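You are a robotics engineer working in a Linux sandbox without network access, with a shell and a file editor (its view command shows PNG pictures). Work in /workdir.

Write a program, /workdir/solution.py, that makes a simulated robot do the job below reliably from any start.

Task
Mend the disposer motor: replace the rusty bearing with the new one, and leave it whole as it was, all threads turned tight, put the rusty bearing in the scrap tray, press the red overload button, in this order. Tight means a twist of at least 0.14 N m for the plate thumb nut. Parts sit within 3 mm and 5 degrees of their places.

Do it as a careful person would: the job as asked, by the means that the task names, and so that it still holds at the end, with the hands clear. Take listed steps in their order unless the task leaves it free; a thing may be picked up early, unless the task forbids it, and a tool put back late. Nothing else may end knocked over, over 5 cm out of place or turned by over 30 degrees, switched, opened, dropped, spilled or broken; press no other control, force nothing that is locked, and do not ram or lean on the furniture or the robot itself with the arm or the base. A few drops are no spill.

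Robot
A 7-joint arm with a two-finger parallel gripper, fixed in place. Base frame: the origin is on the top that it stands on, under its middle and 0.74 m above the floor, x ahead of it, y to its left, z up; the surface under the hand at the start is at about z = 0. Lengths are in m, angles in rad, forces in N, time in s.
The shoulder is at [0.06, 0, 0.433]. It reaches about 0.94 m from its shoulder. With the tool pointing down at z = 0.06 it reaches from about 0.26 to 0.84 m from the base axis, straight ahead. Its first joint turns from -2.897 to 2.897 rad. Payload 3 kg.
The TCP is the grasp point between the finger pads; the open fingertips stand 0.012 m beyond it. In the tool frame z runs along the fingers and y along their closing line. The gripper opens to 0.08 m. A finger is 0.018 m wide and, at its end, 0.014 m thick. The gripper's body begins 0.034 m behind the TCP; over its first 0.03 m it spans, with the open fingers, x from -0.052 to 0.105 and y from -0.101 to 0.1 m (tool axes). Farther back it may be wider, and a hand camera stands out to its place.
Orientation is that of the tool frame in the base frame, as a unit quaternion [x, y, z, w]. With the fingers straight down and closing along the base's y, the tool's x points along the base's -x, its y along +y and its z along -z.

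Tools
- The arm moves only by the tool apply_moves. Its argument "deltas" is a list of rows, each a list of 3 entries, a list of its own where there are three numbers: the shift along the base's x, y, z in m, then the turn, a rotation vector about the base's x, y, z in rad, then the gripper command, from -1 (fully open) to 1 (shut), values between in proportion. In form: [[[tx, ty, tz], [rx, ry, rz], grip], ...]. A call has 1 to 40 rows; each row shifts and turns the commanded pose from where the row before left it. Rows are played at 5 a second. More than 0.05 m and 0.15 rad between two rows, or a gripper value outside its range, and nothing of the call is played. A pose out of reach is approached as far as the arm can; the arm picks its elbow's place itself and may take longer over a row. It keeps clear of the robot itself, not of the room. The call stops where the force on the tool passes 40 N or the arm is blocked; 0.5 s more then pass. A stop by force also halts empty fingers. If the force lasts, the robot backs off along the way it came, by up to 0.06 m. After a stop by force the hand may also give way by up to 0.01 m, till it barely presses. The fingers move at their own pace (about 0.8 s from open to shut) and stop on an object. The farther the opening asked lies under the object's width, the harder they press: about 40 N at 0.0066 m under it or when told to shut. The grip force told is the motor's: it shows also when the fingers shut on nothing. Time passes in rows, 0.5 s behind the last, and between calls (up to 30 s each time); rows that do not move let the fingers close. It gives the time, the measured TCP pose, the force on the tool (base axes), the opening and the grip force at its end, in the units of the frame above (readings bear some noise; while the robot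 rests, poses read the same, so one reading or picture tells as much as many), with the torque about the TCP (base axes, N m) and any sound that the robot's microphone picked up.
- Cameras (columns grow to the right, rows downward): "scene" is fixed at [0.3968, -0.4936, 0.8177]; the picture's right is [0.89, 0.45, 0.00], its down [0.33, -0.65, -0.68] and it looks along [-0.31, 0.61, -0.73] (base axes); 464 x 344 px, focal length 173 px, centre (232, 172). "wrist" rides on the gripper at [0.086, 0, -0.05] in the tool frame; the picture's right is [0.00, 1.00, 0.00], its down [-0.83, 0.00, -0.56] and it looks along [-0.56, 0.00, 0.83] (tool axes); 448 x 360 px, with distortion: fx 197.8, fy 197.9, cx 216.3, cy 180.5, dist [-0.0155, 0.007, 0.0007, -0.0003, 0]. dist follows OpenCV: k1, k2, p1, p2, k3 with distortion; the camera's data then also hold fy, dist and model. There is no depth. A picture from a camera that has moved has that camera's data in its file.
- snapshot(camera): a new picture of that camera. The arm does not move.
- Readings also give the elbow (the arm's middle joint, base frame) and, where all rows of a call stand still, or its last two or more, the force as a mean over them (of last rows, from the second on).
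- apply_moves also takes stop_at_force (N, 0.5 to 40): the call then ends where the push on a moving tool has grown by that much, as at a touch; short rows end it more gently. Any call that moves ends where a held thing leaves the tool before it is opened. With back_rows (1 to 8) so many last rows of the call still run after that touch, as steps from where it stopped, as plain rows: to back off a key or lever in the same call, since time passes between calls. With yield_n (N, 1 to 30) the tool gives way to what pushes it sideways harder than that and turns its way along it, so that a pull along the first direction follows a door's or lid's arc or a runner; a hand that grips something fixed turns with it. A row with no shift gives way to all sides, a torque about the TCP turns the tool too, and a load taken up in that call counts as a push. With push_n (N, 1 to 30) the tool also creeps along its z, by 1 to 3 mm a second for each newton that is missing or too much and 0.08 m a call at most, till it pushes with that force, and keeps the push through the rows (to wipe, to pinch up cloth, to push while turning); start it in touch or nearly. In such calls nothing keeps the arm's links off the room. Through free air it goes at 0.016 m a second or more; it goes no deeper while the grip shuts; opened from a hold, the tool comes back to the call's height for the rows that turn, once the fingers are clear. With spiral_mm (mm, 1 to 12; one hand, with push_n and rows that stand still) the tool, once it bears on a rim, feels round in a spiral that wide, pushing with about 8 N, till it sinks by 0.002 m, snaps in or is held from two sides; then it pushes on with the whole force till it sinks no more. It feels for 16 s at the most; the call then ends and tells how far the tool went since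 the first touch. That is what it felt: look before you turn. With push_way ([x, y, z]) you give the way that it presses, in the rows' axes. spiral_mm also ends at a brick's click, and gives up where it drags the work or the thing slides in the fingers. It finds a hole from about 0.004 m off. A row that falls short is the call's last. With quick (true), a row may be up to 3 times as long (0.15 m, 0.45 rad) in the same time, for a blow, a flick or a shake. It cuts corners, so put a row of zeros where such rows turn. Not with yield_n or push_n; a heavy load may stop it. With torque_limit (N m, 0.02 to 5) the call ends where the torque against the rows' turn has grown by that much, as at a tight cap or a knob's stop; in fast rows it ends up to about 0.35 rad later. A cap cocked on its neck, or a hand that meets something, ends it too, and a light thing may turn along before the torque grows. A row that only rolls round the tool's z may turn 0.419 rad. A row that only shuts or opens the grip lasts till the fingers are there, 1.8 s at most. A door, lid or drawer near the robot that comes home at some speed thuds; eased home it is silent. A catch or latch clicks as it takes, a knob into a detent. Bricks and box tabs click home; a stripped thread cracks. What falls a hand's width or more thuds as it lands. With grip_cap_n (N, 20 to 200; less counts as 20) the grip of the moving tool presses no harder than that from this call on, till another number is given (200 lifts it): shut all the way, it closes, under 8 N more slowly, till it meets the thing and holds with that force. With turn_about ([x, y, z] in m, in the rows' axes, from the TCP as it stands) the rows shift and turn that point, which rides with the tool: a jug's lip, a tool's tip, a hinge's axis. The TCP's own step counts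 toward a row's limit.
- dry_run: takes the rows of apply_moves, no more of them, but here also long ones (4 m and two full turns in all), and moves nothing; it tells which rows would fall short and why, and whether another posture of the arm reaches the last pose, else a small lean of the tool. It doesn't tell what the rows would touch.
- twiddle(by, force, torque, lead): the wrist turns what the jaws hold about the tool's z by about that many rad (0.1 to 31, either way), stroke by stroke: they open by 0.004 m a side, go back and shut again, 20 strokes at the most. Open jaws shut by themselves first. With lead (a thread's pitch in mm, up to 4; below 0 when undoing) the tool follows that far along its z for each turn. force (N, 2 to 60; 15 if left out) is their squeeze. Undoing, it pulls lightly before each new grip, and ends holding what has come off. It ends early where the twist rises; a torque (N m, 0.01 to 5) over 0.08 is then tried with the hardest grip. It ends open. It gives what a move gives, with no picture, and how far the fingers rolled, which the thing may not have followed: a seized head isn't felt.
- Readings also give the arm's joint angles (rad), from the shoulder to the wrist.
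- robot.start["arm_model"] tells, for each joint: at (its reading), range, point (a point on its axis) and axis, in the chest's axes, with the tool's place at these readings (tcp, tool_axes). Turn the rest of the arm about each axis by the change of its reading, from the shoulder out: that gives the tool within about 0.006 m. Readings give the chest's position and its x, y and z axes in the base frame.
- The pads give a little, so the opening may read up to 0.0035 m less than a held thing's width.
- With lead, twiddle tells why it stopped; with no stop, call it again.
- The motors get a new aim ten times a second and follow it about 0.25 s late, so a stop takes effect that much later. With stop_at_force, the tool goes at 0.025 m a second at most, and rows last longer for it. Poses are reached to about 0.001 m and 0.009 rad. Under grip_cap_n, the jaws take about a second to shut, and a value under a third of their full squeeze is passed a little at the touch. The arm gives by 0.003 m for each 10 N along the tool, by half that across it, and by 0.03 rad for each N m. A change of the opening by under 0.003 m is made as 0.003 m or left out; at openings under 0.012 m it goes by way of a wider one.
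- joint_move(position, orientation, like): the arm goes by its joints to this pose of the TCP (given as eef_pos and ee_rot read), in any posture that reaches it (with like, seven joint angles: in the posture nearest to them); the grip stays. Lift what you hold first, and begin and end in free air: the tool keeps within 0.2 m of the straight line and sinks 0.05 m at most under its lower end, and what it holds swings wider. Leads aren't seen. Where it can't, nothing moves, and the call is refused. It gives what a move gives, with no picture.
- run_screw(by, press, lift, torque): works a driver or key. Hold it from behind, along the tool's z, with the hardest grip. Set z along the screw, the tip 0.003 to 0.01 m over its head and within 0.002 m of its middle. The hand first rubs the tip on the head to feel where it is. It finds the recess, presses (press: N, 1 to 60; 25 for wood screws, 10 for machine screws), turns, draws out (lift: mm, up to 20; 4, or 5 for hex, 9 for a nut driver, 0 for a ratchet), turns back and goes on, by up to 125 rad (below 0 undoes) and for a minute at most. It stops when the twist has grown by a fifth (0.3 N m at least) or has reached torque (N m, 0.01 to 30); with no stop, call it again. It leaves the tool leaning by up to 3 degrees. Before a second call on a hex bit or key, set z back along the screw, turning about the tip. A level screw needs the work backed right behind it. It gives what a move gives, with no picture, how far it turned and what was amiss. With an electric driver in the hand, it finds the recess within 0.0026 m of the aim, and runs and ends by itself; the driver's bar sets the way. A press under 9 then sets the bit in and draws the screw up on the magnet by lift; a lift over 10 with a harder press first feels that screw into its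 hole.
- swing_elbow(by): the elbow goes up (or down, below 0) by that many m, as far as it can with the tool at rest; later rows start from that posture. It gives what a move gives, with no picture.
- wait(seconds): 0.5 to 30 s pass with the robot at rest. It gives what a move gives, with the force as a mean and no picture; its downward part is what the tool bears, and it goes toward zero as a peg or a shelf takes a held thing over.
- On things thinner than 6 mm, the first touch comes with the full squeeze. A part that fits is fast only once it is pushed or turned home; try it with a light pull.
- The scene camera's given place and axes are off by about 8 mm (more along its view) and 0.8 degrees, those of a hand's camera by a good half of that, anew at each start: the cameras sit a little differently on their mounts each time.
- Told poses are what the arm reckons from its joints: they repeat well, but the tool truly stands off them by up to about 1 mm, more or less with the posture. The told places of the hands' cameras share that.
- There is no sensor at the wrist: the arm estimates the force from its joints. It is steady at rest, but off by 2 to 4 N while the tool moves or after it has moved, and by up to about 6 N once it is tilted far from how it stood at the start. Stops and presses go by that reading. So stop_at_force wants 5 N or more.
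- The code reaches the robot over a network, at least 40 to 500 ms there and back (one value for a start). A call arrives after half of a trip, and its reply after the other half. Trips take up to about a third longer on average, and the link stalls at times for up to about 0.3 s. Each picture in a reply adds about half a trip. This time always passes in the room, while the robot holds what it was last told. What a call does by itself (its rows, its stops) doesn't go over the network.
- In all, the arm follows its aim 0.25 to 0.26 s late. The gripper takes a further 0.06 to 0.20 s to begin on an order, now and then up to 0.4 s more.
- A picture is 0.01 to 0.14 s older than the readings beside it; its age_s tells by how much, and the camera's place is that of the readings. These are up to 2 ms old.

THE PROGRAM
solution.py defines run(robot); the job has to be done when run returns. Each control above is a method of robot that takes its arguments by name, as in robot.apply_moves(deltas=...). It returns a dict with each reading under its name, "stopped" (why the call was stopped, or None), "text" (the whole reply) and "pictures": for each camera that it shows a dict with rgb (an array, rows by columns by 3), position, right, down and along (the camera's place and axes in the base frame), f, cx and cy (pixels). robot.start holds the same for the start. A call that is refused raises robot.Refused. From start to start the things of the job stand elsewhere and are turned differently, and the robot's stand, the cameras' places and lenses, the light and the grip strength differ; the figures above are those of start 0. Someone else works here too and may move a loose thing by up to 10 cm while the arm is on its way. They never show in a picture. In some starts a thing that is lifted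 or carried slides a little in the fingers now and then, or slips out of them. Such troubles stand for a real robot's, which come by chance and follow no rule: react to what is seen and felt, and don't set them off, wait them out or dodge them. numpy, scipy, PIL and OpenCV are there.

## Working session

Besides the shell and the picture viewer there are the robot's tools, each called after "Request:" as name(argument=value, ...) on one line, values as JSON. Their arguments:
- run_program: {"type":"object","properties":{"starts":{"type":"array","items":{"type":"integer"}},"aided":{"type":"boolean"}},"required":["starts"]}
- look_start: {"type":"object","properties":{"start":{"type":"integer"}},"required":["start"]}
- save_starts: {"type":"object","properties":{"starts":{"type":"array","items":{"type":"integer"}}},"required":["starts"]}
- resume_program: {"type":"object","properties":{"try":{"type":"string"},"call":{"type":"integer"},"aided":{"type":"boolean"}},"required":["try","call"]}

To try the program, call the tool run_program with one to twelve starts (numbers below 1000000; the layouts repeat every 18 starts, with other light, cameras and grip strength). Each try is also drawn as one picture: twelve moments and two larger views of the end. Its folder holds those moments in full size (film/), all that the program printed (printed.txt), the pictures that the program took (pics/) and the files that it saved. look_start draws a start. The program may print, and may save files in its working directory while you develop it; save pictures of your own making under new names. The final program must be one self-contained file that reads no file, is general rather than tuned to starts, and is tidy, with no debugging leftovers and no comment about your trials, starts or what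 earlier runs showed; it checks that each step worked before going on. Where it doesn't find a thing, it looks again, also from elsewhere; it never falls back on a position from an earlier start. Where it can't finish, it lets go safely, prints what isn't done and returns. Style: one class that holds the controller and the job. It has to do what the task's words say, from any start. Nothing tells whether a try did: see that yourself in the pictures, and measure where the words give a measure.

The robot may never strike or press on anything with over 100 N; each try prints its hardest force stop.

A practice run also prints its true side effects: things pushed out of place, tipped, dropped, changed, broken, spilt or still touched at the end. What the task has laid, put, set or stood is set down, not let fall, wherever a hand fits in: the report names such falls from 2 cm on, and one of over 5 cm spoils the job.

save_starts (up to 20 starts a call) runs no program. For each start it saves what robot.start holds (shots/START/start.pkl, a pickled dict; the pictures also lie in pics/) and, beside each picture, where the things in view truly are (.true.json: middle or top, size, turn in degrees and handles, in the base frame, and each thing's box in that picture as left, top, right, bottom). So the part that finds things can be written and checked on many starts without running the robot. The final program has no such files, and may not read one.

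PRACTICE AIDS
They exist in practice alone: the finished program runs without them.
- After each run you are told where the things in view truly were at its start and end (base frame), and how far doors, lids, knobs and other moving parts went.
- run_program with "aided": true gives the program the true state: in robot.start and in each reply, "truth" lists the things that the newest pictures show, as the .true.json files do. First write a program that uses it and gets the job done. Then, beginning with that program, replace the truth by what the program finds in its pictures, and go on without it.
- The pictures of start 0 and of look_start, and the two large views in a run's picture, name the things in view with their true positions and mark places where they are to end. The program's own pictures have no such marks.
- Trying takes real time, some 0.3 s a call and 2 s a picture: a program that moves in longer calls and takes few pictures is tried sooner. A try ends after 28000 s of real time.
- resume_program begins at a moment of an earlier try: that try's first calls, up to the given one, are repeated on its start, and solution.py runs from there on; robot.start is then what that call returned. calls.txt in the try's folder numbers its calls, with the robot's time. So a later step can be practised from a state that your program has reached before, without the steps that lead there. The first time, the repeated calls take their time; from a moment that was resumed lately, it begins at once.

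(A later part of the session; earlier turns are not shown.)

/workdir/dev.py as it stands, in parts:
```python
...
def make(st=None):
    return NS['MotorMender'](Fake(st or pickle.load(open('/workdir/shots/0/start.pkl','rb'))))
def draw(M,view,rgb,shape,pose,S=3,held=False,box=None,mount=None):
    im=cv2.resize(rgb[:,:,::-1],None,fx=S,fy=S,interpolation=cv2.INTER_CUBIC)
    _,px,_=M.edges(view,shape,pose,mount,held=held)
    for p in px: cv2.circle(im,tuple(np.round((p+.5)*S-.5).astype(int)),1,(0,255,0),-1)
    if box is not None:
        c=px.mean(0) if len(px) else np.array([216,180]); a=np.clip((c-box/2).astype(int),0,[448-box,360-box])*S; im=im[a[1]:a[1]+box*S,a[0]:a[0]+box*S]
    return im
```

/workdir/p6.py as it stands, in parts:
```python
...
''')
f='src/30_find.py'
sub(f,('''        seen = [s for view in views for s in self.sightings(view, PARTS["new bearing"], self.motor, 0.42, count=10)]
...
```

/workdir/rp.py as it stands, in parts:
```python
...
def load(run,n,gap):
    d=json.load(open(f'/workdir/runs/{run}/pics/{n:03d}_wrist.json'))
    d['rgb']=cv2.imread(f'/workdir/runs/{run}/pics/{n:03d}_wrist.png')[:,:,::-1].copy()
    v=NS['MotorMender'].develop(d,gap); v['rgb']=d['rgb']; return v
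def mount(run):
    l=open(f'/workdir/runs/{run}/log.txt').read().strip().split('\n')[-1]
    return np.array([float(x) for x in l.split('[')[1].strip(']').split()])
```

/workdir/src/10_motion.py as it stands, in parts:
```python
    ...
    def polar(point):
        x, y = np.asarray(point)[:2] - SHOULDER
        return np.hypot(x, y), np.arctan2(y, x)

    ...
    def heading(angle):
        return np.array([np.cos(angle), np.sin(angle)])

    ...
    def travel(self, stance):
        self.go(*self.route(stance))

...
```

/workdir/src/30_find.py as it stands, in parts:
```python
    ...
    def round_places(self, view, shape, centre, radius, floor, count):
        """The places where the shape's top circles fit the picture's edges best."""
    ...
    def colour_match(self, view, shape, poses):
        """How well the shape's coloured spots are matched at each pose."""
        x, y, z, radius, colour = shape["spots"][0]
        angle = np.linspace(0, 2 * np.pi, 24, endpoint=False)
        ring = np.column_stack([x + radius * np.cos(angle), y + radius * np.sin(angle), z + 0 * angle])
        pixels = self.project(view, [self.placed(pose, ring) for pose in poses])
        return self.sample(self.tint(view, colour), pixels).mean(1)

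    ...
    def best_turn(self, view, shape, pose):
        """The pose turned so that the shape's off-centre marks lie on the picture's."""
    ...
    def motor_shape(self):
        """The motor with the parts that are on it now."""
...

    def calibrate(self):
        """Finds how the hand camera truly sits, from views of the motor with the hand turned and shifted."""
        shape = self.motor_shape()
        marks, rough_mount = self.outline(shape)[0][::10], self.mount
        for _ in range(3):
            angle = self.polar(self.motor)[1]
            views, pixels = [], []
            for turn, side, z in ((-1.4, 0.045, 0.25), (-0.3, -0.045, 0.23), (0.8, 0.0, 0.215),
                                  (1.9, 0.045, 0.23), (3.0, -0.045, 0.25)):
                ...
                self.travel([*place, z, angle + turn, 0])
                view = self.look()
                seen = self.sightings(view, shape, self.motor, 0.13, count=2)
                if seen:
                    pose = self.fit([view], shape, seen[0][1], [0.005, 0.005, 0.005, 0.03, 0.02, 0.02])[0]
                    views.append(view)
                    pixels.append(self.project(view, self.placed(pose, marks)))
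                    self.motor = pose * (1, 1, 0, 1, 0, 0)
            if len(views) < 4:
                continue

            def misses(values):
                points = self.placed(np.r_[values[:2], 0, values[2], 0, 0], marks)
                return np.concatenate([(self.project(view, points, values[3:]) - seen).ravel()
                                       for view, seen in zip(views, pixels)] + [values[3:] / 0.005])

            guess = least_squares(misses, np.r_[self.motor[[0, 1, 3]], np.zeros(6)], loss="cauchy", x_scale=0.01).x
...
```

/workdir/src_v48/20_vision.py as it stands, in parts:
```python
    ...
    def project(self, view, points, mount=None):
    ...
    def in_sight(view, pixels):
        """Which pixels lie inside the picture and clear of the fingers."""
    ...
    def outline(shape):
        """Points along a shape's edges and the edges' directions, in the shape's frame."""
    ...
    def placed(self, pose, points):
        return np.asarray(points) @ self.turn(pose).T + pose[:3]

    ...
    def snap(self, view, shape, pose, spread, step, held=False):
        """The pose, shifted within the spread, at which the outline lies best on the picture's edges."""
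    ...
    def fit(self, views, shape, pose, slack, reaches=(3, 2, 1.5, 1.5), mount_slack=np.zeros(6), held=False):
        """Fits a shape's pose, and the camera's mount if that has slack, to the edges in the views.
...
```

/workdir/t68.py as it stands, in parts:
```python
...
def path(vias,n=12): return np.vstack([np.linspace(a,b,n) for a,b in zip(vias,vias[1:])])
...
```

```bash
cd /workdir; ls runs/053_start114 runs/053_start114/film; echo; grep -v " snap " runs/053_start2009/log.txt | cut -c1-260 | head -70
```

```text
runs/053_start114:
calls.txt
film
film.png
log.txt
looks.pkl
pics
printed.txt
solution.py

runs/053_start114/film:
00_0s.png
01_6s.png
02_11s.png
03_17s.png
04_22s.png
05_28s.png
06_28s.png
07_33s.png
08_38s.png
09_44s.png
10_50s.png
11_50s.png

start [-0.1024  0.474   0.4881] [0.997, -0.269, 0.831, 2.115, 0.211, 1.218, 1.737] [-1.02400000e-01  4.74000000e-01  4.88100000e-01 -2.00000133e-03
 -2.00000000e-06] False
> survey
 sightings view-1 ()
 sightings view-1 ()
 #1 joint t=4 n=0 {'position': [-0.10239999999999999,0.474,0.4],'orientation': [-0.8136707614221637,0.5813259774056863,4.982296467677212e-17,3.559594987455401e-17],'like': [1.900877917931898,0.1,0.0,2.3,0.0,0.8,0.0]} p=[-0.1026 0.4746 0.4004] f=[-1.2,-3.9,-0.4
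 #2 apply t=6 n=8  p=[0.1399 0.4576 0.3699] f=[-0.5,-2.7,1.0] tz=-0.15 gap=0.0799 j=[1.6,0.2,-0.2,2.0,0.0,1.6,-0.0]
 sightings view3 ((0.7373,[0.2749 0.4600 0.0002 1.1440 0.0000 0.0000]))
 #4 apply t=8 n=6  p=[0.1389 0.4577 0.4005] f=[-0.8,-1.7,0.0] tz=-0.15 gap=0.0799 j=[1.6,-0.2,-0.2,2.4,-0.0,1.0,0.0]
 #5 apply t=10 n=6  p=[0.2768 0.4638 0.3694] f=[0.0,-3.1,-0.9] tz=-0.22 gap=0.0799 j=[1.4,0.3,-0.3,1.8,0.1,1.6,-0.1]
 sightings view6 ((0.6619,[0.2725 0.4588 -0.0008 1.1374 0.0000 0.0000]))
 #7 apply t=12 n=4  p=[0.3205 0.5625 0.3701] f=[-1.7,-4.1,-0.1] tz=0.01 gap=0.0799 j=[1.3,0.7,-0.3,1.2,0.1,1.8,-0.1]
 #9 apply t=14 n=9  p=[0.1900 0.2816 0.3702] f=[-0.8,-2.1,-0.7] tz=-0.16 gap=0.0799 j=[1.5,-0.3,-0.3,2.5,-0.1,1.5,0.1]
 > calibrate
  #11 apply t=17 n=12  p=[0.2307 0.4778 0.2498] f=[-1.3,-3.4,-1.0] tz=0.00 gap=0.0799 j=[1.5,0.2,-0.2,2.4,0.1,0.6,1.4]
  sightings view12 ((0.5446,[0.2680 0.4706 -0.0051 1.1435 0.0000 0.0000]))
  fit (view12) d= [-2.5, -1.2, 0.1, -13.3, -9.9, 16.0] 0.70
  #13 apply t=20 n=9  p=[0.3054 0.4503 0.2297] f=[-1.2,-2.2,-0.5] tz=-0.14 gap=0.0799 j=[1.2,0.2,-0.2,2.4,0.1,0.6,0.2]
  sightings view14 ((0.4933,[0.2711 0.4632 -0.0053 1.1320 0.0000 0.0000]))
  fit (view14) d= [0.3, -3.1, 0.2, -0.2, -20.6, -2.4] 0.70
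  #15 apply t=23 n=9  p=[0.2700 0.4599 0.2149] f=[-0.4,-3.4,0.1] tz=-0.13 gap=0.0799 j=[1.1,0.3,0.0,2.4,0.0,0.5,-0.8]
  sightings view16 ()
  #17 apply t=25 n=9  p=[0.2291 0.4796 0.2307] f=[0.3,-3.4,-0.3] tz=0.05 gap=0.0799 j=[1.0,0.2,0.2,2.4,-0.1,0.5,-1.7]
  sightings view18 ()
  #19 apply t=28 n=9  p=[0.3112 0.4413 0.2494] f=[-0.7,-2.1,-0.4] tz=-0.11 gap=0.0799 j=[0.8,0.2,0.3,2.4,-0.1,0.6,-3.0]
  sightings view20 ((0.6668,[0.2794 0.4769 -0.0037 1.1335 0.0000 0.0000]))
  fit (view20) d= [-0.3, 1.6, -0.0, -1.8, 10.9, 2.2] 0.75
  #21 apply t=35 n=33  p=[0.2370 0.4992 0.2497] f=[-1.3,-2.5,-1.0] tz=-0.05 gap=0.0799 j=[1.4,0.2,-0.1,2.3,0.0,0.6,1.5]
  sightings view22 ((0.5615,[0.2681 0.4707 -0.0045 1.1430 0.0000 0.0000]))
  fit (view22) d= [-2.6, -1.3, 0.0, -15.4, -10.9, 17.1] 0.71
  #23 apply t=38 n=9  p=[0.3051 0.4526 0.2300] f=[-0.9,-3.0,0.1] tz=-0.08 gap=0.0799 j=[1.1,0.2,-0.1,2.4,0.0,0.6,0.2]
  sightings view24 ((0.3711,[0.2727 0.4636 -0.0068 1.1507 0.0000 0.0000]))
  fit (view24) d= [-1.2, -3.5, 2.0, -19.5, -20.7, -3.1] 0.68
  #25 apply t=40 n=9  p=[0.2702 0.4622 0.2150] f=[0.2,-2.9,-0.5] tz=0.00 gap=0.0799 j=[1.0,0.3,0.1,2.4,-0.1,0.5,-0.7]
  sightings view26 ()
  #27 apply t=43 n=9  p=[0.2288 0.4810 0.2300] f=[-0.8,-2.1,0.1] tz=-0.17 gap=0.0799 j=[0.9,0.2,0.3,2.4,-0.1,0.6,-1.7]
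  sightings view28 ()
  #29 apply t=46 n=9  p=[0.3112 0.4430 0.2501] f=[-0.2,-2.0,0.0] tz=-0.02 gap=0.0799 j=[0.6,0.2,0.4,2.4,-0.1,0.6,-3.0]
  sightings view30 ((0.6829,[0.2794 0.4768 -0.0039 1.1343 0.0000 0.0000]))
  fit (view30) d= [-0.3, 1.5, 0.0, -2.1, 10.1, 1.9] 0.76
  #31 apply t=53 n=33  p=[0.2374 0.4976 0.2499] f=[-1.1,-2.7,-0.1] tz=-0.10 gap=0.0799 j=[1.3,0.2,-0.1,2.3,0.0,0.6,1.5]
  sightings view32 ((0.5919,[0.2681 0.4709 -0.0046 1.1423 0.0000 0.0000]))
  fit (view32) d= [-2.4, -1.3, -0.1, -11.8, -10.2, 16.1] 0.71
  #33 apply t=56 n=9  p=[0.3061 0.4514 0.2305] f=[-2.5,-1.9,1.0] tz=0.03 gap=0.0799 j=[1.0,0.2,0.1,2.4,-0.0,0.6,0.2]
  sightings view34 ((0.5006,[0.2711 0.4632 -0.0051 1.1314 0.0000 0.0000]))
  fit (view34) d= [0.3, -3.1, 0.1, 0.2, -20.4, -2.3] 0.69
  #35 apply t=58 n=9  p=[0.2705 0.4604 0.2146] f=[-1.2,-1.3,-0.6] tz=-0.01 gap=0.0799 j=[0.9,0.3,0.2,2.4,-0.1,0.5,-0.7]
  sightings view36 ()
  #37 apply t=61 n=9  p=[0.2305 0.4793 0.2301] f=[0.4,-3.3,1.3] tz=0.07 gap=0.0799 j=[0.8,0.2,0.4,2.4,-0.2,0.6,-1.7]
  sightings view38 ()
  #39 apply t=64 n=9  p=[0.3113 0.4415 0.2500] f=[-0.6,-1.8,-0.5] tz=0.03 gap=0.0799 j=[0.5,0.2,0.6,2.4,-0.2,0.6,-3.0]
  sightings view40 ((0.6969,[0.2791 0.4765 -0.0038 1.1342 0.0000 0.0000]))
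  fit (view40) d= [-0.4, 1.5, -0.0, -2.2, 10.4, 2.8] 0.77
  !! calibrate RuntimeError('the hand camera could not be calibrated on the motor')
 !! survey RuntimeError('the hand camera could not be calibrated on the motor')
> survey
 sightings view-1 ()
 sightings view-1 ()
 #41 joint t=70 n=0 {'position': [0.312353813952582,0.4413694025554333,0.4],'orientation': [-0.5018214081996318,0.864971256327364,3.0727699064764823e-17,5.2964214020788555e-17],'like': [1.0514064733034716,0.1,0.0,2.3,0.0,0.8,0.0]} p=[0.3121 0.4413 0.4003] f=[-
 #42 apply t=72 n=6  p=[0.3372 0.3737 0.3701] f=[-0.3,-3.0,-0.5] tz=0.02 gap=0.0799 j=[1.0,0.2,-0.0,2.0,0.0,1.6,-0.0]
 sightings view43 ((0.6561,[0.2696 0.4592 -0.0013 1.1307 0.0000 0.0000]))
 #44 apply t=74 n=6  p=[0.3368 0.3740 0.3996] f=[-1.6,-2.8,-0.7] tz=0.01 gap=0.0799 j=[0.9,-0.2,-0.0,2.4,0.0,1.0,-0.0]
 #45 apply t=76 n=6  p=[0.2712 0.4642 0.3693] f=[-0.5,-3.5,-0.9] tz=-0.08 gap=0.0799 j=[1.0,0.3,0.1,1.8,-0.0,1.6,0.0]
 sightings view46 ((0.6935,[0.2726 0.4591 0.0003 1.1371 0.0000 0.0000]))
 #47 apply t=77 n=4  p=[0.3208 0.5631 0.3691] f=[1.1,-3.3,1.1] tz=-0.22 gap=0.0799 j=[1.1,0.7,0.1,1.2,-0.1,1.9,0.0]
 #49 apply t=80 n=9  p=[0.1910 0.2825 0.3693] f=[-0.1,-2.2,0.6] tz=-0.10 gap=0.0799 j=[1.0,-0.3,0.1,2.5,0.0,1.5,-0.0]
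 > calibrate
  #51 apply t=83 n=12  p=[0.2316 0.4779 0.2498] f=[-0.5,-2.8,-0.2] tz=0.08 gap=0.0799 j=[1.0,0.2,0.2,2.4,-0.1,0.6,1.5]
  sightings view52 ((0.5586,[0.2681 0.4707 -0.0051 1.1446 0.0000 0.0000]))
  fit (view52) d= [-2.5, -1.2, 0.0, -12.5, -10.2, 16.6] 0.68
```

```bash
cd /workdir; grep -v " snap " runs/053_start2009/log.txt | cut -c1-260 | tail -22; cat rp.py dev.py; cat src/20_vision.py
```

```text
  sightings view60 ((0.681,[0.2792 0.4766 -0.0039 1.1341 0.0000 0.0000]))
  fit (view60) d= [-0.4, 1.4, 0.0, -1.7, 10.1, 2.5] 0.76
  #61 apply t=101 n=33  p=[0.2391 0.4964 0.2496] f=[-0.5,-4.7,-1.0] tz=-0.09 gap=0.0799 j=[1.0,0.2,0.2,2.3,-0.1,0.6,1.5]
  sightings view62 ((0.5621,[0.2682 0.4707 -0.0048 1.1423 0.0000 0.0000]))
  fit (view62) d= [-2.4, -1.3, -0.1, -13.0, -10.7, 16.2] 0.69
  #63 apply t=103 n=9  p=[0.3082 0.4498 0.2296] f=[-1.4,-2.6,0.4] tz=0.04 gap=0.0799 j=[0.7,0.3,0.3,2.3,-0.1,0.6,0.3]
  sightings view64 ((0.4711,[0.2713 0.4632 -0.0054 1.1332 0.0000 0.0000]))
  fit (view64) d= [0.4, -3.0, 0.2, -2.8, -20.5, -2.9] 0.71
  #65 apply t=106 n=9  p=[0.2727 0.4598 0.2145] f=[-0.1,-3.0,0.5] tz=-0.05 gap=0.0799 j=[0.7,0.3,0.5,2.4,-0.3,0.5,-0.6]
  sightings view66 ()
  #67 apply t=109 n=9  p=[0.2321 0.4784 0.2293] f=[0.7,-1.2,-1.7] tz=0.08 gap=0.0799 j=[0.5,0.3,0.7,2.4,-0.4,0.6,-1.6]
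  sightings view68 ((0.4966,[0.2839 0.4697 -0.0046 1.1268 0.0000 0.0000]))
  fit (view68) d= [2.6, 1.1, 0.4, 4.9, 7.4, -16.9] 0.73
  #69 apply t=111 n=9  p=[0.3284 0.4509 0.2495] f=[-2.1,-2.1,-0.3] tz=-0.15 gap=0.0799 j=[0.2,0.3,0.9,2.3,-0.4,0.7,-2.8]
  sightings view70 ((0.6665,[0.2793 0.4766 -0.0041 1.1344 0.0000 0.0000]))
  fit (view70) d= [-0.5, 1.5, -0.0, -1.9, 10.4, 3.1] 0.75
  fit (view62,view64,view68,view70) d= [0.1, -0.4, 0.0, 0.1, -2.9, -0.9] 0.71
 sightings view46 ((0.3647,[-0.0115 0.2745 0.0003 0.0000 0.0000 0.0000]))
 sightings view48 ()
 sightings view50 ((0.4267,[-0.0140 0.2789 0.0007 0.0000 0.0000 0.0000]))
 < agreed_sighting (0.7914,[-0.0140 0.2789 0.0007 0.0000 0.0000 0.0000])
mount [-0.0006 0.0073 -0.0001 -0.0113 0.0075 0.0123]
from dev import *
import json
def load(run,n,gap):
    d=json.load(open(f'/workdir/runs/{run}/pics/{n:03d}_wrist.json'))
    d['rgb']=cv2.imread(f'/workdir/runs/{run}/pics/{n:03d}_wrist.png')[:,:,::-1].copy()
    v=NS['MotorMender'].develop(d,gap); v['rgb']=d['rgb']; return v
def mount(run):
    l=open(f'/workdir/runs/{run}/log.txt').read().strip().split('\n')[-1]
    return np.array([float(x) for x in l.split('[')[1].strip(']').split()])
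import numpy as np, cv2, pickle, glob, time
from scipy.spatial.transform import Rotation
from mont import mont
np.set_printoptions(suppress=True,linewidth=200)
def source(): return ''.join(open(f).read() for f in sorted(glob.glob('/workdir/src/*.py')))
NS={}
exec(compile(source(),'sol','exec'),NS)
globals().update({k:v for k,v in NS.items() if k.isupper()})
class Fake:
    def __init__(s,st): s.start=st
def make(st=None):
    return NS['MotorMender'](Fake(st or pickle.load(open('/workdir/shots/0/start.pkl','rb'))))
def draw(M,view,rgb,shape,pose,S=3,held=False,box=None,mount=None):
    im=cv2.resize(rgb[:,:,::-1],None,fx=S,fy=S,interpolation=cv2.INTER_CUBIC)
    _,px,_=M.edges(view,shape,pose,mount,held=held)
    for p in px: cv2.circle(im,tuple(np.round((p+.5)*S-.5).astype(int)),1,(0,255,0),-1)
    if box is not None:
        c=px.mean(0) if len(px) else np.array([216,180]); a=np.clip((c-box/2).astype(int),0,[448-box,360-box])*S; im=im[a[1]:a[1]+box*S,a[0]:a[0]+box*S]
    return im
    # ------------------------------------------------------------------ pictures

    @staticmethod
    def develop(picture, gap=0.08):
        """A picture with its colour cast removed, as Lab and as hue and saturation."""
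        rgb = picture["rgb"].astype(np.float32) / 255
        soft = cv2.GaussianBlur(rgb, (0, 0), 1.5)[::3, ::3].reshape(-1, 3)
        top = soft.max(1)
        grey = soft[(top > 0.15) & (top < 0.95) & (top - soft.min(1) < 0.3 * top)]
        if len(grey) > 200:
            rgb = rgb / np.median(grey / grey.mean(1, keepdims=True), axis=0).astype(np.float32)
        rgb = np.clip(rgb, 0, 1)
        hsv = cv2.cvtColor(cv2.GaussianBlur(rgb, (0, 0), 0.7), cv2.COLOR_RGB2HSV)
        return {
            "lab": cv2.GaussianBlur(cv2.cvtColor(rgb, cv2.COLOR_RGB2Lab), (0, 0), 0.6),
            "hsv": hsv,
            "axes": Rotation.from_matrix(
                np.column_stack([picture[k] for k in ("right", "down", "along")])).as_matrix(),
            "origin": np.array(picture["position"], float),
            "focal": (picture["f"], picture.get("fy", picture["f"])),
            "centre": (picture["cx"], picture["cy"]),
            "dist": picture.get("dist", np.zeros(5)),
            "gap": gap,
        }

    def camera(self, view, mount=None):
        """The camera's true place and axes: the told ones with the mount's error taken out."""
        if view["gap"] is None:
            return view["origin"], view["axes"]
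        mount = self.mount if mount is None else mount
        return (view["origin"] + view["axes"] @ mount[:3],
                view["axes"] @ Rotation.from_rotvec(mount[3:]).as_matrix())

    def project(self, view, points, mount=None):
        origin, axes = self.camera(view, mount)
        local = (np.asarray(points) - origin) @ axes
        depth = np.maximum(local[..., 2], 1e-4)
        x, y = np.clip(local[..., 0] / depth, -3, 3), np.clip(local[..., 1] / depth, -3, 3)
        k1, k2, p1, p2, k3 = view["dist"]
        rr = x * x + y * y
        scale = 1 + rr * (k1 + rr * (k2 + rr * k3))
        u = x * scale + 2 * p1 * x * y + p2 * (rr + 2 * x * x)
        v = y * scale + 2 * p2 * x * y + p1 * (rr + 2 * y * y)
        return np.stack([u, v], -1) * view["focal"] + view["centre"]

    @staticmethod
    def in_sight(view, pixels):
        """Which pixels lie inside the picture and clear of the fingers."""
        rows, cols = view["lab"].shape[:2]
        u, v = pixels[..., 0], pixels[..., 1]
        seen = (u > 3) & (u < cols - 4) & (v > 3) & (v < rows - 4)
        if view["gap"] is not None:
            x = np.abs(u - view["centre"][0]) / view["focal"][0]
            y = (v - view["centre"][1]) / view["focal"][1]
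            inner = 5 * view["gap"]
            fingers = (y > 0.28) & (x > inner - 0.07) & (x < inner + 0.24 + 1.3 * (y - 0.28))
            seen &= ~fingers & (y < 0.78)
        return seen

    @staticmethod
    def sample(image, pixels):
        """The image's values at these pixels, interpolated."""
        flat = pixels.reshape(-1, 2).astype(np.float32)
        count = len(flat)
        flat = np.resize(flat, (count // 1024 + 1, 1024, 2))
        values = cv2.remap(image, flat, None, cv2.INTER_LINEAR, borderMode=cv2.BORDER_REPLICATE)
        return values.reshape(-1, *image.shape[2:])[:count].reshape(pixels.shape[:-1] + image.shape[2:])

    @staticmethod
    def tint(view, colour):
        """How well each pixel has the named colour, from 0 to 1."""
        hue, spread, least, most = COLOURS[colour]
        h, s, v = cv2.split(view["hsv"])
        off = np.abs((h - hue + 180) % 360 - 180)
        return (np.clip((spread - off) / 5 + 1, 0, 1) * np.clip(np.minimum(s - least, most - s) / 0.12 + 1, 0, 1)
                * np.clip(v / 0.05 - 1, 0, 1)).astype(np.float32)

    # ------------------------------------------------------------------ outlines

    @staticmethod
    def outline(shape):
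        """Points along a shape's edges and the edges' directions, in the shape's frame."""
        points, tangents = [], []
        for x, y, z, radius in shape["circles"]:
            angle = np.linspace(0, 2 * np.pi, int(np.clip(radius * 3500, 28, 130)), endpoint=False)
            cos, sin = np.cos(angle), np.sin(angle)
            points.append(np.column_stack([x + radius * cos, y + radius * sin, z + 0 * cos]))
            tangents.append(np.column_stack([-sin, cos, 0 * cos]))
        for x0, x1, y0, y1, z in shape.get("boxes", ()):
            corners = np.array([[x0, y0, z], [x1, y0, z], [x1, y1, z], [x0, y1, z]])
            for start, side in zip(corners, np.roll(corners, -1, 0) - corners):
                length = np.linalg.norm(side)
                share = np.linspace(0.07, 0.93, int(np.clip(length * 400, 8, 30)))
                points.append(start + share[:, None] * side)
                tangents.append(np.tile(side / length, (len(share), 1)))
        return np.vstack(points), np.vstack(tangents)

    @staticmethod
    def turn(pose):
        """The rotation of a pose [x, y, z, yaw, tilt about x, tilt about y]."""
        return (Rotation.from_rotvec([pose[4], pose[5], 0]) * Rotation.from_euler("z", pose[3])).as_matrix()

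    def placed(self, pose, points):
        return np.asarray(points) @ self.turn(pose).T + pose[:3]

    def edges(self, view, shape, pose, mount=None, held=False):
        """The outline points that the view can show, with their pixels and the normals there."""
        points, tangents = self.outline(shape)
        eye = (self.camera(view, mount)[0] - pose[:3]) @ self.turn(pose)
        seen = np.ones(len(points), bool)
        slope = (eye - points)[:, :2] / np.maximum(eye[2] - points[:, 2:], 1e-4)
        for x, y, low, high, radius in shape["solids"]:
            first = np.maximum(low - points[:, 2], 0.0003)
            last = high - points[:, 2]
            offset = points[:, :2] - (x, y)
            rise = np.clip(-(offset * slope).sum(1) / ((slope ** 2).sum(1) + 1e-9), first, last)
            seen &= (last < first) | (np.linalg.norm(offset + slope * rise[:, None], axis=1) > radius)
        pixels = self.project(view, self.placed(pose, points), mount)
        along = self.project(view, self.placed(pose, points + 1e-4 * tangents), mount) - pixels
        normals = along[:, ::-1] * (1, -1) / (np.linalg.norm(along, axis=1, keepdims=True) + 1e-12)
        if held:
            seen &= (np.abs(normals[:, 1]) > 0.45) | (np.hypot(*points[:, :2].T) < 0.4 * view["gap"])
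        else:
            seen &= self.in_sight(view, pixels)
        return points[seen], pixels[seen], normals[seen]

    def contrast(self, view, pixels, normals, reach):
        """The colour step across each pixel along its normal, per pixel of distance."""
        step = self.sample(view["lab"], pixels + reach * normals) - self.sample(view["lab"], pixels - reach * normals)
        return np.linalg.norm(step, axis=-1) / (2 * reach)

    def snap(self, view, shape, pose, spread, step, held=False):
        """The pose, shifted within the spread, at which the outline lies best on the picture's edges."""
        points, _, normals = self.edges(view, shape, pose, held=held)
        if len(points) < 12:
            return pose
        thin = slice(None, None, len(points) // 220 + 1)
        points, normals = self.placed(pose, points[thin]), normals[thin]
        ticks = [np.arange(-int(s / step), int(s / step) + 1) * step for s in spread]
        shifts = np.stack(np.meshgrid(*ticks), -1).reshape(-1, 3)
        if held:
            shifts = shifts @ view["tool"].T
        pixels = self.project(view, points + shifts[:, None])
        score = np.tanh(self.contrast(view, pixels, normals, 1.0) / 4).mean(1)
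        return pose + np.r_[shifts[np.argmax(score)], 0, 0, 0]

    def measure(self, view, shape, pose, reach, mount=None, held=False):
        """For each outline point, the nearest clear edge of the picture along its normal."""
        points, pixels, normals = self.edges(view, shape, pose, mount, held)
        if not len(points):
            return points, pixels, normals, np.zeros(0)
        offsets = np.arange(-reach - 0.5, reach + 0.6, 0.5)
        across = pixels[:, None] + offsets[:, None] * normals[:, None]
        steps = self.contrast(view, across, normals[:, None], 0.6)
        peak = (steps[:, 1:-1] >= steps[:, :-2]) & (steps[:, 1:-1] > steps[:, 2:])
        merit = peak * np.tanh(steps[:, 1:-1] / 8) * np.exp(-0.5 * (offsets[1:-1] / (0.6 * reach)) ** 2)
        index = np.arange(len(points))
        best = merit.argmax(1)
        before, top, after = (steps[index, best + k] for k in range(3))
        exact = offsets[best + 1] + 0.25 * np.clip((after - before) / (2 * top - before - after + 1e-6), -1, 1)
        weight = peak[index, best] * np.clip((top - 0.8) / 2.5, 0, 1)
        return points, pixels + exact[:, None] * normals, normals, weight

    def fit(self, views, shape, pose, slack, reaches=(3, 2, 1.5, 1.5), mount_slack=np.zeros(6), held=False):
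        """Fits a shape's pose, and the camera's mount if that has slack, to the edges in the views.

        Returns the pose, the mount and the share of the outline that lies on an edge.
        """
        start = np.r_[pose, self.mount]
        slack = np.r_[slack, mount_slack]
        basis = np.eye(12)
        if held:
            tool = views[0]["tool"]
            basis[:3, :3], basis[4:6, 4:6] = tool, tool[:2, :2]
        basis = (basis * slack)[:, slack > 0]
        unknown = np.zeros(basis.shape[1])
        share = 0.0
        for reach in reaches:
            state = start + basis @ unknown
            found = [self.measure(view, shape, state[:6], reach, state[6:], held) for view in views]
            weight = np.concatenate([f[3] for f in found])
            if len(weight) < 12:
                return pose, self.mount, 0.0

            def misses(values):
                trial = start + basis @ values
                return np.concatenate([
                    ((self.project(view, self.placed(trial[:6], f[0]), trial[6:]) - f[1]) * f[2]).sum(1)
                    for view, f in zip(views, found)])

            miss = misses(unknown)
            slopes = np.column_stack([(misses(unknown + 0.01 * e) - miss) / 0.01 for e in np.eye(len(unknown))])
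            for _ in range(6):
                firm = weight / (1 + (miss / (0.22 * reach)) ** 2) / EDGE_NOISE ** 2
                change = -np.linalg.solve(slopes.T @ (firm[:, None] * slopes) + np.eye(len(unknown)),
                                          slopes.T @ (firm * miss) + unknown)
                unknown, miss = unknown + change, miss + slopes @ change
            share = float(np.mean(weight * (np.abs(miss) < 0.7)))
        state = start + basis @ unknown
        return state[:6], state[6:], share
```

View /workdir/runs/053_start114/film.png

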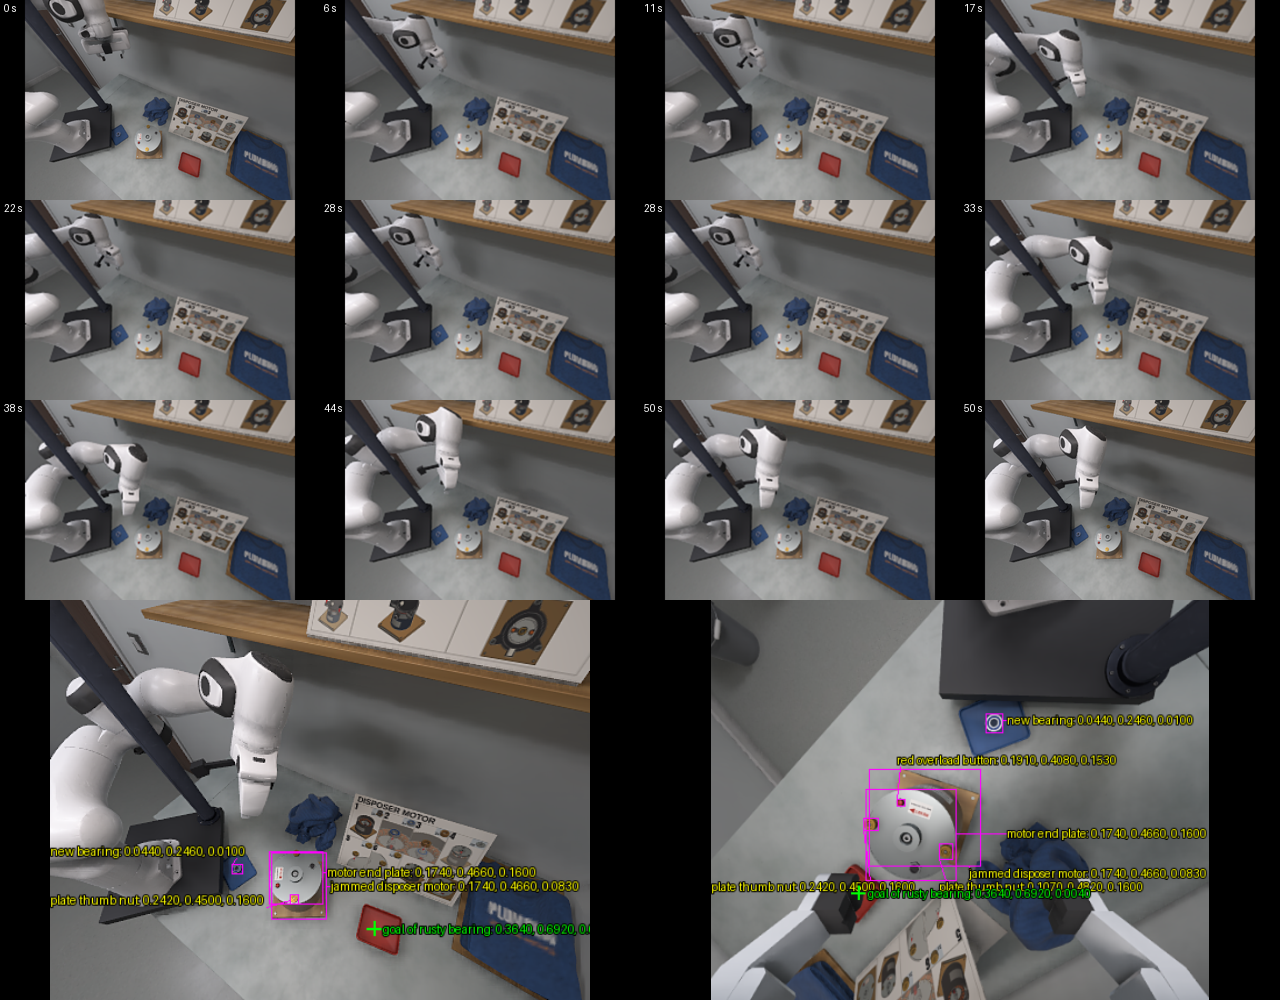

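```bash
cd /workdir; cat > t70.py <<'E'
from rp import *
run='053_start2009'
M=make(); shape=M.motor_shape()
M.mount=np.array([0,0,-0.0008,0,0,0.])
true=np.array([0.2752,0.4685,0,1.137,0,0])
ims=[]
for n in (12,14,16,18,20,26,28):
    try: v=load(run,n,0.08)
    except Exception as e: print(n,e); continue
    places=M.round_places(v,shape,true,0.13,0.0,2)
    out=[]
    for place in places:
        pose=np.r_[place,0,0,0,0]
        pose=M.best_turn(v,shape,pose)
        p1=pose.copy()
        pose=M.snap(v,shape,pose,(0.012,)*3,0.004)
        pose,_,share=M.fit([v],shape,pose,[0.004,0.004,0.012,0.05,0,0])
        match=M.colour_match(v,shape,[pose])[0]
        shown=M.in_sight(v,M.project(v,M.placed(pose,M.outline(shape)[0]))).mean()
        print(n,p1.round(3),pose.round(4),round(share,2),round(match,2),round(shown,2))
        out.append(pose)
    ims.append(draw(M,v,v['rgb'],shape,out[0],S=1))
cv2.imwrite('/tmp/a.png',np.vstack([np.hstack(ims[:3]),np.hstack(ims[2:5])]))
E
ls runs/053_start2009/pics | head -20; python3 t70.py
```

```text
000_scene.json
000_scene.png
000_wrist.json
000_wrist.png
004_wrist.json
004_wrist.png
007_wrist.json
007_wrist.png
010_wrist.json
010_wrist.png
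012_wrist.json
012_wrist.png
015_wrist.json
015_wrist.png
017_wrist.json
017_wrist.png
020_wrist.json
020_wrist.png
022_wrist.json
022_wrist.png
12 [0.269 0.458 0.    1.128 0.    0.   ] [ 0.2698  0.4591 -0.0004  1.1356  0.      0.    ] 0.78 0.0 0.63
12 [0.243 0.416 0.    0.288 0.    0.   ] [ 0.251   0.4156 -0.0026  0.283   0.      0.    ] 0.2 0.0 0.95
14 [Errno 2] No such file or directory: '/workdir/runs/053_start2009/pics/014_wrist.json'
16 [Errno 2] No such file or directory: '/workdir/runs/053_start2009/pics/016_wrist.json'
18 [Errno 2] No such file or directory: '/workdir/runs/053_start2009/pics/018_wrist.json'
20 [0.283 0.456 0.    1.198 0.    0.   ] [ 0.2795  0.4628 -0.0043  1.1712  0.      0.    ] 0.31 0.99 0.91
20 [ 0.247  0.414  0.    -3.107  0.     0.   ] [ 0.2472  0.4257  0.004  -3.1062  0.      0.    ] 0.14 0.0 0.97
26 [Errno 2] No such file or directory: '/workdir/runs/053_start2009/pics/026_wrist.json'
28 [0.265 0.471 0.    1.163 0.    0.   ] [ 0.268   0.4707 -0.0045  1.1423  0.      0.    ] 0.56 0.99 1.0
28 [0.245 0.527 0.    2.038 0.    0.   ] [0.2522 0.5218 0.012  2.0392 0.     0.    ] 0.13 1.0 1.0Traceback (most recent call last):
  File "/workdir/t70.py", line 23, in <module>
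    cv2.imwrite('/tmp/a.png',np.vstack([np.hstack(ims[:3]),np.hstack(ims[2:5])]))
                             ~~~~~~~~~^^^^^^^^^^^^^^^^^^^^^^^^^^^^^^^^^^^^^^^^^^
    return _nx.concatenate(arrs, 0, dtype=dtype, casting=casting)
           ~~~~~~~~~~~~~~~^^^^^^^^^^^^^^^^^^^^^^^^^^^^^^^^^^^^^^^
ValueError: all the input array dimensions except for the concatenation axis must match exactly, but along dimension 1, the array at index 0 has size 1344 and the array at index 1 has size 448
```

```bash
cd /workdir; sed -i 's/for n in (12,14,16,18,20,26,28)/for n in (15,17,20,22,25,33,35,46,48)/' t70.py; sed -i 's/np.hstack(ims\[2:5\])/np.hstack(ims[3:6])/' t70.py; ls runs/053_start2009/pics | grep wrist.png | tr '\n' ' '; python3 t70.py
```

```text
000_wrist.png 004_wrist.png 007_wrist.png 010_wrist.png 012_wrist.png 015_wrist.png 017_wrist.png 020_wrist.png 022_wrist.png 025_wrist.png 028_wrist.png 030_wrist.png 033_wrist.png 035_wrist.png 038_wrist.png 041_wrist.png 043_wrist.png 046_wrist.png 048_wrist.png 051_wrist.png 055_wrist.png 059_wrist.png 061_wrist.png 063_wrist.png 066_wrist.png 068_wrist.png 071_wrist.png 073_wrist.png 076_wrist.png 079_wrist.png 081_wrist.png 083_wrist.png 086_wrist.png 088_wrist.png 15 [0.263 0.471 0.    1.163 0.    0.   ] [ 0.2679  0.4707 -0.0049  1.1426  0.      0.    ] 0.55 0.99 1.0
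15 [0.251 0.527 0.    1.968 0.    0.   ] [0.2631 0.516  0.0123 1.9551 0.     0.    ] 0.13 0.44 0.97
17 [0.269 0.454 0.    1.163 0.    0.   ] [ 0.271   0.4628 -0.0054  1.1397  0.      0.    ] 0.43 1.0 0.99
17 [0.322 0.432 0.    2.248 0.    0.   ] [ 0.3226  0.4237 -0.0083  2.2555  0.      0.    ] 0.12 0.0 1.0
20 [0.283 0.456 0.    1.198 0.    0.   ] [ 0.2795  0.4628 -0.0043  1.1712  0.      0.    ] 0.31 0.99 0.91
20 [ 0.247  0.414  0.    -3.107  0.     0.   ] [ 0.2472  0.4257  0.004  -3.1062  0.      0.    ] 0.14 0.0 0.97
22 [0.287 0.471 0.    1.128 0.    0.   ] [ 0.2843  0.47   -0.0042  1.1331  0.      0.    ] 0.62 0.0 0.84
22 [0.186 0.392 0.    0.183 0.    0.   ] [ 0.1866  0.3957 -0.0048  0.1663  0.      0.    ] 0.21 0.0 0.82
25 [0.283 0.479 0.    1.128 0.    0.   ] [ 0.2795  0.4769 -0.0037  1.1335  0.      0.    ] 0.67 1.0 1.0
25 [0.263 0.479 0.    0.848 0.    0.   ] [0.2655 0.4865 0.0031 0.8467 0.     0.    ] 0.22 0.0 1.0
33 [0.283 0.456 0.    1.198 0.    0.   ] [ 0.2795  0.4628 -0.004   1.1848  0.      0.    ] 0.33 0.68 0.93
33 [ 0.247  0.414  0.    -2.967  0.     0.   ] [ 0.2507  0.4221  0.0088 -2.9795  0.      0.    ] 0.12 0.0 0.95
35 [0.287 0.471 0.    1.128 0.    0.   ] [ 0.2843  0.4698 -0.0039  1.134   0.      0.    ] 0.62 0.0 0.84
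35 [0.186 0.392 0.    0.183 0.    0.   ] [ 0.1869  0.3966 -0.0038  0.1577  0.      0.    ] 0.21 0.0 0.81
46 [0.283 0.456 0.    1.198 0.    0.   ] [ 0.2794  0.4627 -0.0039  1.1881  0.      0.    ] 0.32 0.66 0.93
46 [ 0.247  0.414  0.    -3.107  0.     0.   ] [ 0.2475  0.426   0.0038 -3.1082  0.      0.    ] 0.15 0.0 0.97
48 [0.287 0.471 0.    1.128 0.    0.   ] [ 0.2841  0.4698 -0.004   1.1337  0.      0.    ] 0.59 0.0 0.85
48 [0.302 0.537 0.    0.848 0.    0.   ] [ 0.3131  0.5349 -0.0121  0.8419  0.      0.    ] 0.16 1.0 0.65
```

View /tmp/a.png

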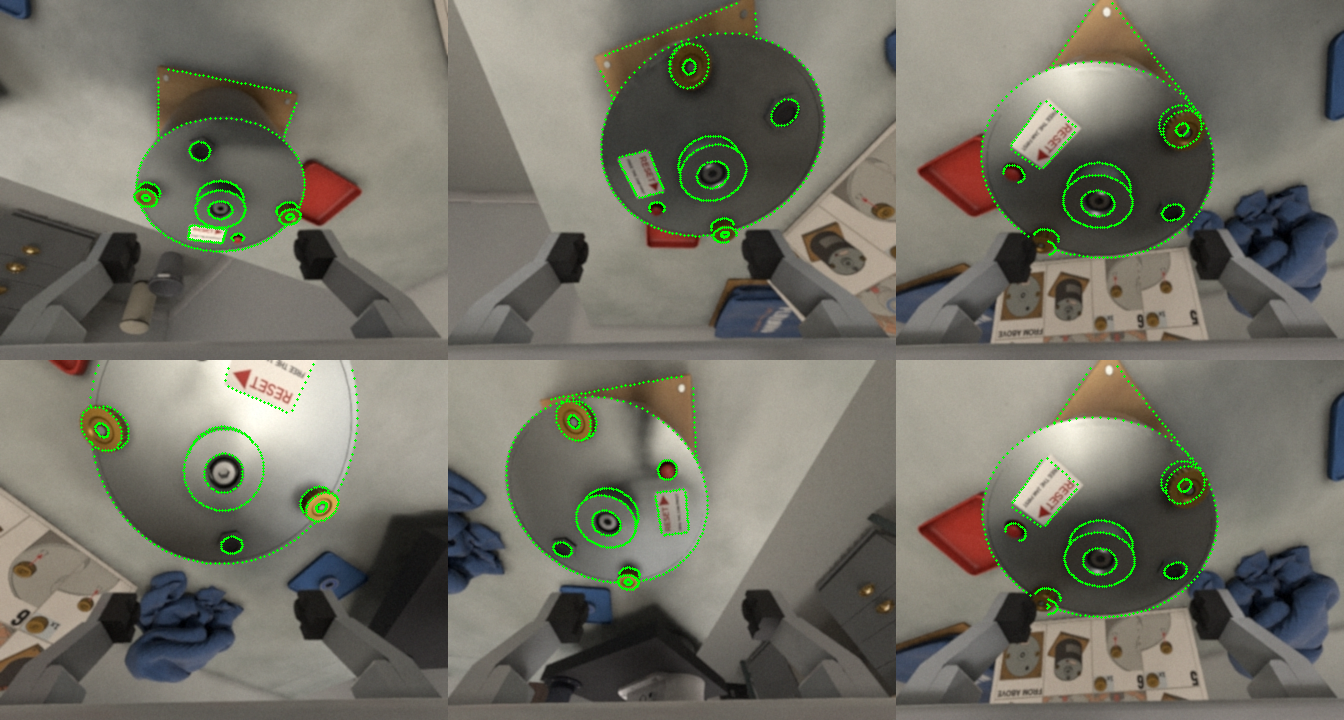

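```bash
cd /workdir; python3 - <<'E'
import glob,re,collections
c=collections.Counter(); ms=[]
import numpy as np
for f in sorted(glob.glob('runs/0[3-5]*/log.txt')):
    L=open(f).read().split('\n'); inside=False; n=0; miss=0
    for l in L:
        if l.strip()=='> calibrate' and not n: inside=True; continue
        if inside:
            if l.startswith('  sightings'):
                n+=1; miss+= l.strip().endswith('()')
            if not l.startswith('  '): inside=False
    if n:
        c[(n,miss)]+=1
        if miss: print(f,n,miss,L[-2][:80] if L[-2].startswith('mount') else L[-1][:80])
    m=[l for l in L if l.startswith('mount')]
    if m: ms.append([float(x) for x in m[-1].split('[')[1].strip(']').split()])
print(c); ms=np.array(ms); print(np.abs(ms).max(0), ms.std(0))
E
```

```text
runs/031_start14/log.txt 5 1 mount [0.0011 0.0014 0.0052 0.0059 0.0103 -0.0085]
runs/031_start9/log.txt 5 1 mount [0.0051 -0.0046 -0.0001 -0.0027 -0.0072 0.0110]
runs/032_start14/log.txt 5 1 mount [0.0011 0.0015 0.0053 0.0059 0.0102 -0.0079]
runs/032_start5/log.txt 10 3 mount [-0.0010 0.0004 0.0091 -0.0030 0.0044 -0.0156]
runs/033_start64/log.txt 5 1 mount [-0.0015 -0.0013 0.0084 0.0001 -0.0046 0.0011]
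runs/035_start68/log.txt 5 1 mount [0.0047 -0.0033 0.0152 0.0057 -0.0040 -0.0051]
runs/035_start70/log.txt 5 1 mount [-0.0002 0.0049 -0.0016 0.0049 0.0002 0.0001]
runs/036_start68/log.txt 5 1 mount [0.0045 -0.0034 0.0152 0.0055 -0.0028 -0.0072]
runs/038_start88/log.txt 5 1 mount [-0.0056 0.0013 0.0106 -0.0058 0.0001 -0.0031]
runs/039_start81/log.txt 5 1 mount [-0.0015 -0.0013 -0.0042 -0.0053 -0.0062 -0.0071]
runs/042_start103/log.txt 5 1 mount [0.0011 0.0025 -0.0087 -0.0013 -0.0040 0.0027]
runs/046_start101/log.txt 5 1 mount [-0.0013 0.0016 -0.0019 -0.0063 -0.0052 0.0070]
runs/046_start92/log.txt 5 1 mount [-0.0019 0.0012 0.0060 0.0066 -0.0019 -0.0008]
runs/053_start2009/log.txt 15 6 mount [-0.0006 0.0073 -0.0001 -0.0113 0.0075 0.0123]
Counter({(5, 0): 114, (5, 1): 12, (10, 3): 1, (15, 6): 1})
[0.0064 0.0089 0.0153 0.0162 0.0136 0.0156] [0.00218925 0.00249798 0.00625544 0.0052592  0.00504921 0.00495   ]
```

```bash
cd /workdir; cat ed.py; nproc; python3 - <<'E'
from ed import *
import re
p='src/30_find.py'; s=open(p).read()
old=s[s.index('    def calibrate(self):'):s.index('            if len(views) < 4:')]
new='''    def close_sighting(self, view, shape):
        """The motor's seeming pose in a close view of the uncalibrated camera, and the share of it that fits."""
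        fits = []
        for place in self.round_places(view, shape, self.motor, 0.13, 0.0, 2):
            unturned = np.r_[place, 0, self.motor[3], 0, 0]
            for pose in (unturned, self.best_turn(view, shape, unturned)):
                pose = self.snap(view, shape, pose, (0.012, 0.012, 0.012), 0.004)
                pose = self.fit([view], shape, pose, [0.004, 0.004, 0.012, 0.05, 0, 0])[0]
                pose, _, share = self.fit([view], shape, pose, [0.005, 0.005, 0.005, 0.03, 0.02, 0.02])
                fits.append((pose, share))
        return max(fits, key=lambda fit: fit[1], default=(self.motor, 0.0))

    def calibrate(self):
        """Finds how the hand camera truly sits, from views of the motor with the hand turned and shifted."""
        shape = self.motor_shape()
        marks, rough_mount = self.outline(shape)[0][::10], self.mount
        for shift in (0.045, -0.045, 0.025):
            angle = self.polar(self.motor)[1]
            views, pixels = [], []
            for turn, side, z in ((-1.4, 1, 0.25), (-0.3, -1, 0.23), (0.8, 0, 0.215), (1.9, 1, 0.23), (3.0, -1, 0.25)):
                place = self.motor[:2] + side * shift * self.heading(angle + np.pi / 2)
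                self.travel([*place, z, angle + turn, 0])
                view = self.look()
                pose, share = self.close_sighting(view, shape)
                if share > 0.45:
                    views.append(view)
                    pixels.append(self.project(view, self.placed(pose, marks)))
                    self.motor = pose * (1, 1, 0, 1, 0, 0)
'''
open(p,'w').write(s.replace(old,new))
E
cat > t71.py <<'E'
from rp import *
import re,sys,os
from multiprocessing import Pool
def one(run):
    cv2.setNumThreads(1)
    L=open(f'runs/{run}/log.txt').read().split('\n')
    i=[k for k,l in enumerate(L) if l.strip()=='> calibrate'][0]
    l=[l for l in L[:i] if 'sightings' in l and '[' in l][-1]
    pose=np.array([float(x) for x in l.split('[')[1].split(']')[0].split()])
    fs=sorted(glob.glob(f'runs/{run}/pics/*_wrist.json'))
    zs=[json.load(open(f))['position'][2] for f in fs[:30]]
    k=[k for k in range(len(zs)-4) if np.abs(np.array(zs[k:k+5])-(0.30,0.28,0.265,0.28,0.30)).max()<0.008][0]
    M=make(); shape=M.motor_shape(); M.motor=pose*(1,1,0,1,0,0); M.mount[2]=pose[2]
    out=[]; it=iter(fs[k:k+5]); t=time.time()
    M.travel=lambda s:None
    def look(): return load(run,int(os.path.basename(next(it))[:3]),0.08)
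    M.look=look
    cs=M.close_sighting
    def spy(v,s):
        r=cs(v,s); out.append(round(r[1],2)); return r
    M.close_sighting=spy
    try: M.calibrate()
    except StopIteration: pass
    try: ref=mount(run)
    except Exception: ref=np.zeros(6)
    return run,out,M.calibrated,((M.mount-ref)*1000).round(1),round(time.time()-t,1)
runs='031_start14 031_start9 032_start5 033_start64 035_start68 035_start70 038_start88 039_start81 042_start103 046_start101 046_start92 053_start2009'.split()
runs+=[r.split('/')[1] for r in sorted(glob.glob('runs/03[3589]*/log.txt'))][::3]
with Pool(2) as p:
    for r in p.imap(one,runs): print(*r)
E
timeout 500 python3 t71.py
```

```text
def sub(f,*pairs):
    s=open(f).read()
    for a,b in pairs:
        assert s.count(a)==1,(f,a,s.count(a))
        s=s.replace(a,b)
    open(f,'w').write(s)
def method(f,name,new):
    """replace a whole method (up to the next def/decorator/section line at class level)"""
    import re
    s=open(f).read()
    m=re.search(r'(    @\w+\n)?    def %s\('%name,s); assert m,(f,name)
    n=re.search(r'\n(    def |    @|    # ---|def )',s[m.end():])
    end=m.end()+n.start()+1 if n else len(s)
    s=s[:m.start()]+(new.strip('\n')+'\n\n' if new.strip() else '')+('\n' if n and n.group(1)=='def ' else '')+s[end:]
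    open(f,'w').write(s)
2
031_start14 [0.79, 0.74, 0.37, 0.76, 0.82] True [ 0.   0.   0.  -0.   0.1  0. ] 1.3
031_start9 [0.85, 0.74, 0.73, 0.83, 0.77] True [-0.3  0.1  0.1  0.1  1.4 -1.8] 1.3
032_start5 [0.81, 0.72, 0.68, 0.77, 0.8] True [-0.1  0.2  0.   0.8  0.6 -0. ] 1.1
033_start64 [0.77, 0.63, 0.7, 0.52, 0.75] True [-0.   0.1 -0.   0.3 -0.1  0.8] 1.1
035_start68 [0.75, 0.65, 0.62, 0.34, 0.7] True [ 0.   0.   0.   0.1 -0.1  0.1] 1.0
035_start70 [0.8, 0.69, 0.7, 0.82, 0.81] True [ 0.1 -0.   0.1 -0.3 -0.8  0.9] 1.1
038_start88 [0.79, 0.72, 0.7, 0.82, 0.82] True [ 0.   0.1  0.   0.2 -0.4  0.9] 1.1
039_start81 [0.82, 0.72, 0.72, 0.78, 0.81] True [-0.2  0.1  0.1  0.   0.6  0.8] 1.1
042_start103 [0.78, 0.77, 0.74, 0.79, 0.83] True [-0.1 -0.1  0.  -0.3  0.5  0.8] 1.1
046_start101 [0.7, 0.69, 0.65, 0.72, 0.78] True [-0.  -0.   0.1 -0.2  0.1  0.2] 1.1
046_start92 [0.73, 0.65, 0.6, 0.74, 0.76] True [-0.2 -0.1  0.1 -0.9  0.9 -1.3] 1.1
053_start2009 [0.71, 0.7, 0.63, 0.75, 0.75] True [ 0.2  0.  -0.  -0.3 -1.   1.5] 1.1
033_start54 [0.76, 0.7, 0.71, 0.76, 0.81] True [ 0.   0.1  0.   0.1 -0.  -0.1] 1.1
033_start57 [0.79, 0.69, 0.72, 0.76, 0.8] True [ 0.  -0.   0.  -0.  -0.1 -0. ] 1.1
033_start60 [0.8, 0.74, 0.69, 0.54, 0.8] True [-0.   0.  -0.   0.1  0.  -0. ] 1.1
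033_start63 [0.82, 0.75, 0.75, 0.79, 0.81] True [-0.  -0.1  0.  -0.   0.   0.1] 1.1
035_start58 [0.79, 0.73, 0.72, 0.82, 0.83] True [ 0.   0.1 -0.  -0.   0.  -0. ] 1.1
035_start68 [0.75, 0.65, 0.62, 0.34, 0.7] True [ 0.   0.   0.   0.1 -0.1  0.1] 1.0
035_start71 [0.79, 0.71, 0.7, 0.8, 0.75] True [ 0.   0.  -0.  -0.1 -0.   0.1] 1.0
035_start77 [0.81, 0.76, 0.7, 0.8, 0.85] True [ 0.  -0.  -0.   0.1 -0.  -0.1] 1.1
038_start72 [0.79, 0.74, 0.73, 0.77, 0.84] True [-0. -0.  0. -0. -0. -0.] 1.1
038_start76 [0.78, 0.71, 0.69, 0.79, 0.82] True [ 0.  0. -0.  0. -0. -0.] 1.1
038_start81 [0.83, 0.72, 0.71, 0.78, 0.84] True [ 0. -0. -0. -0.  0.  0.] 1.1
038_start85 [0.76, 0.66, 0.64, 0.77, 0.76] True [-0.  -0.1  0.  -0.1  0.   0. ] 1.1
039_start74 [0.78, 0.74, 0.67, 0.79, 0.83] True [-0.  0. -0. -0.  0. -0.] 1.1
039_start83 [0.78, 0.74, 0.37, 0.74, 0.83] True [-0.   0.1  0.   0.5  0.1 -0.2] 1.1
```

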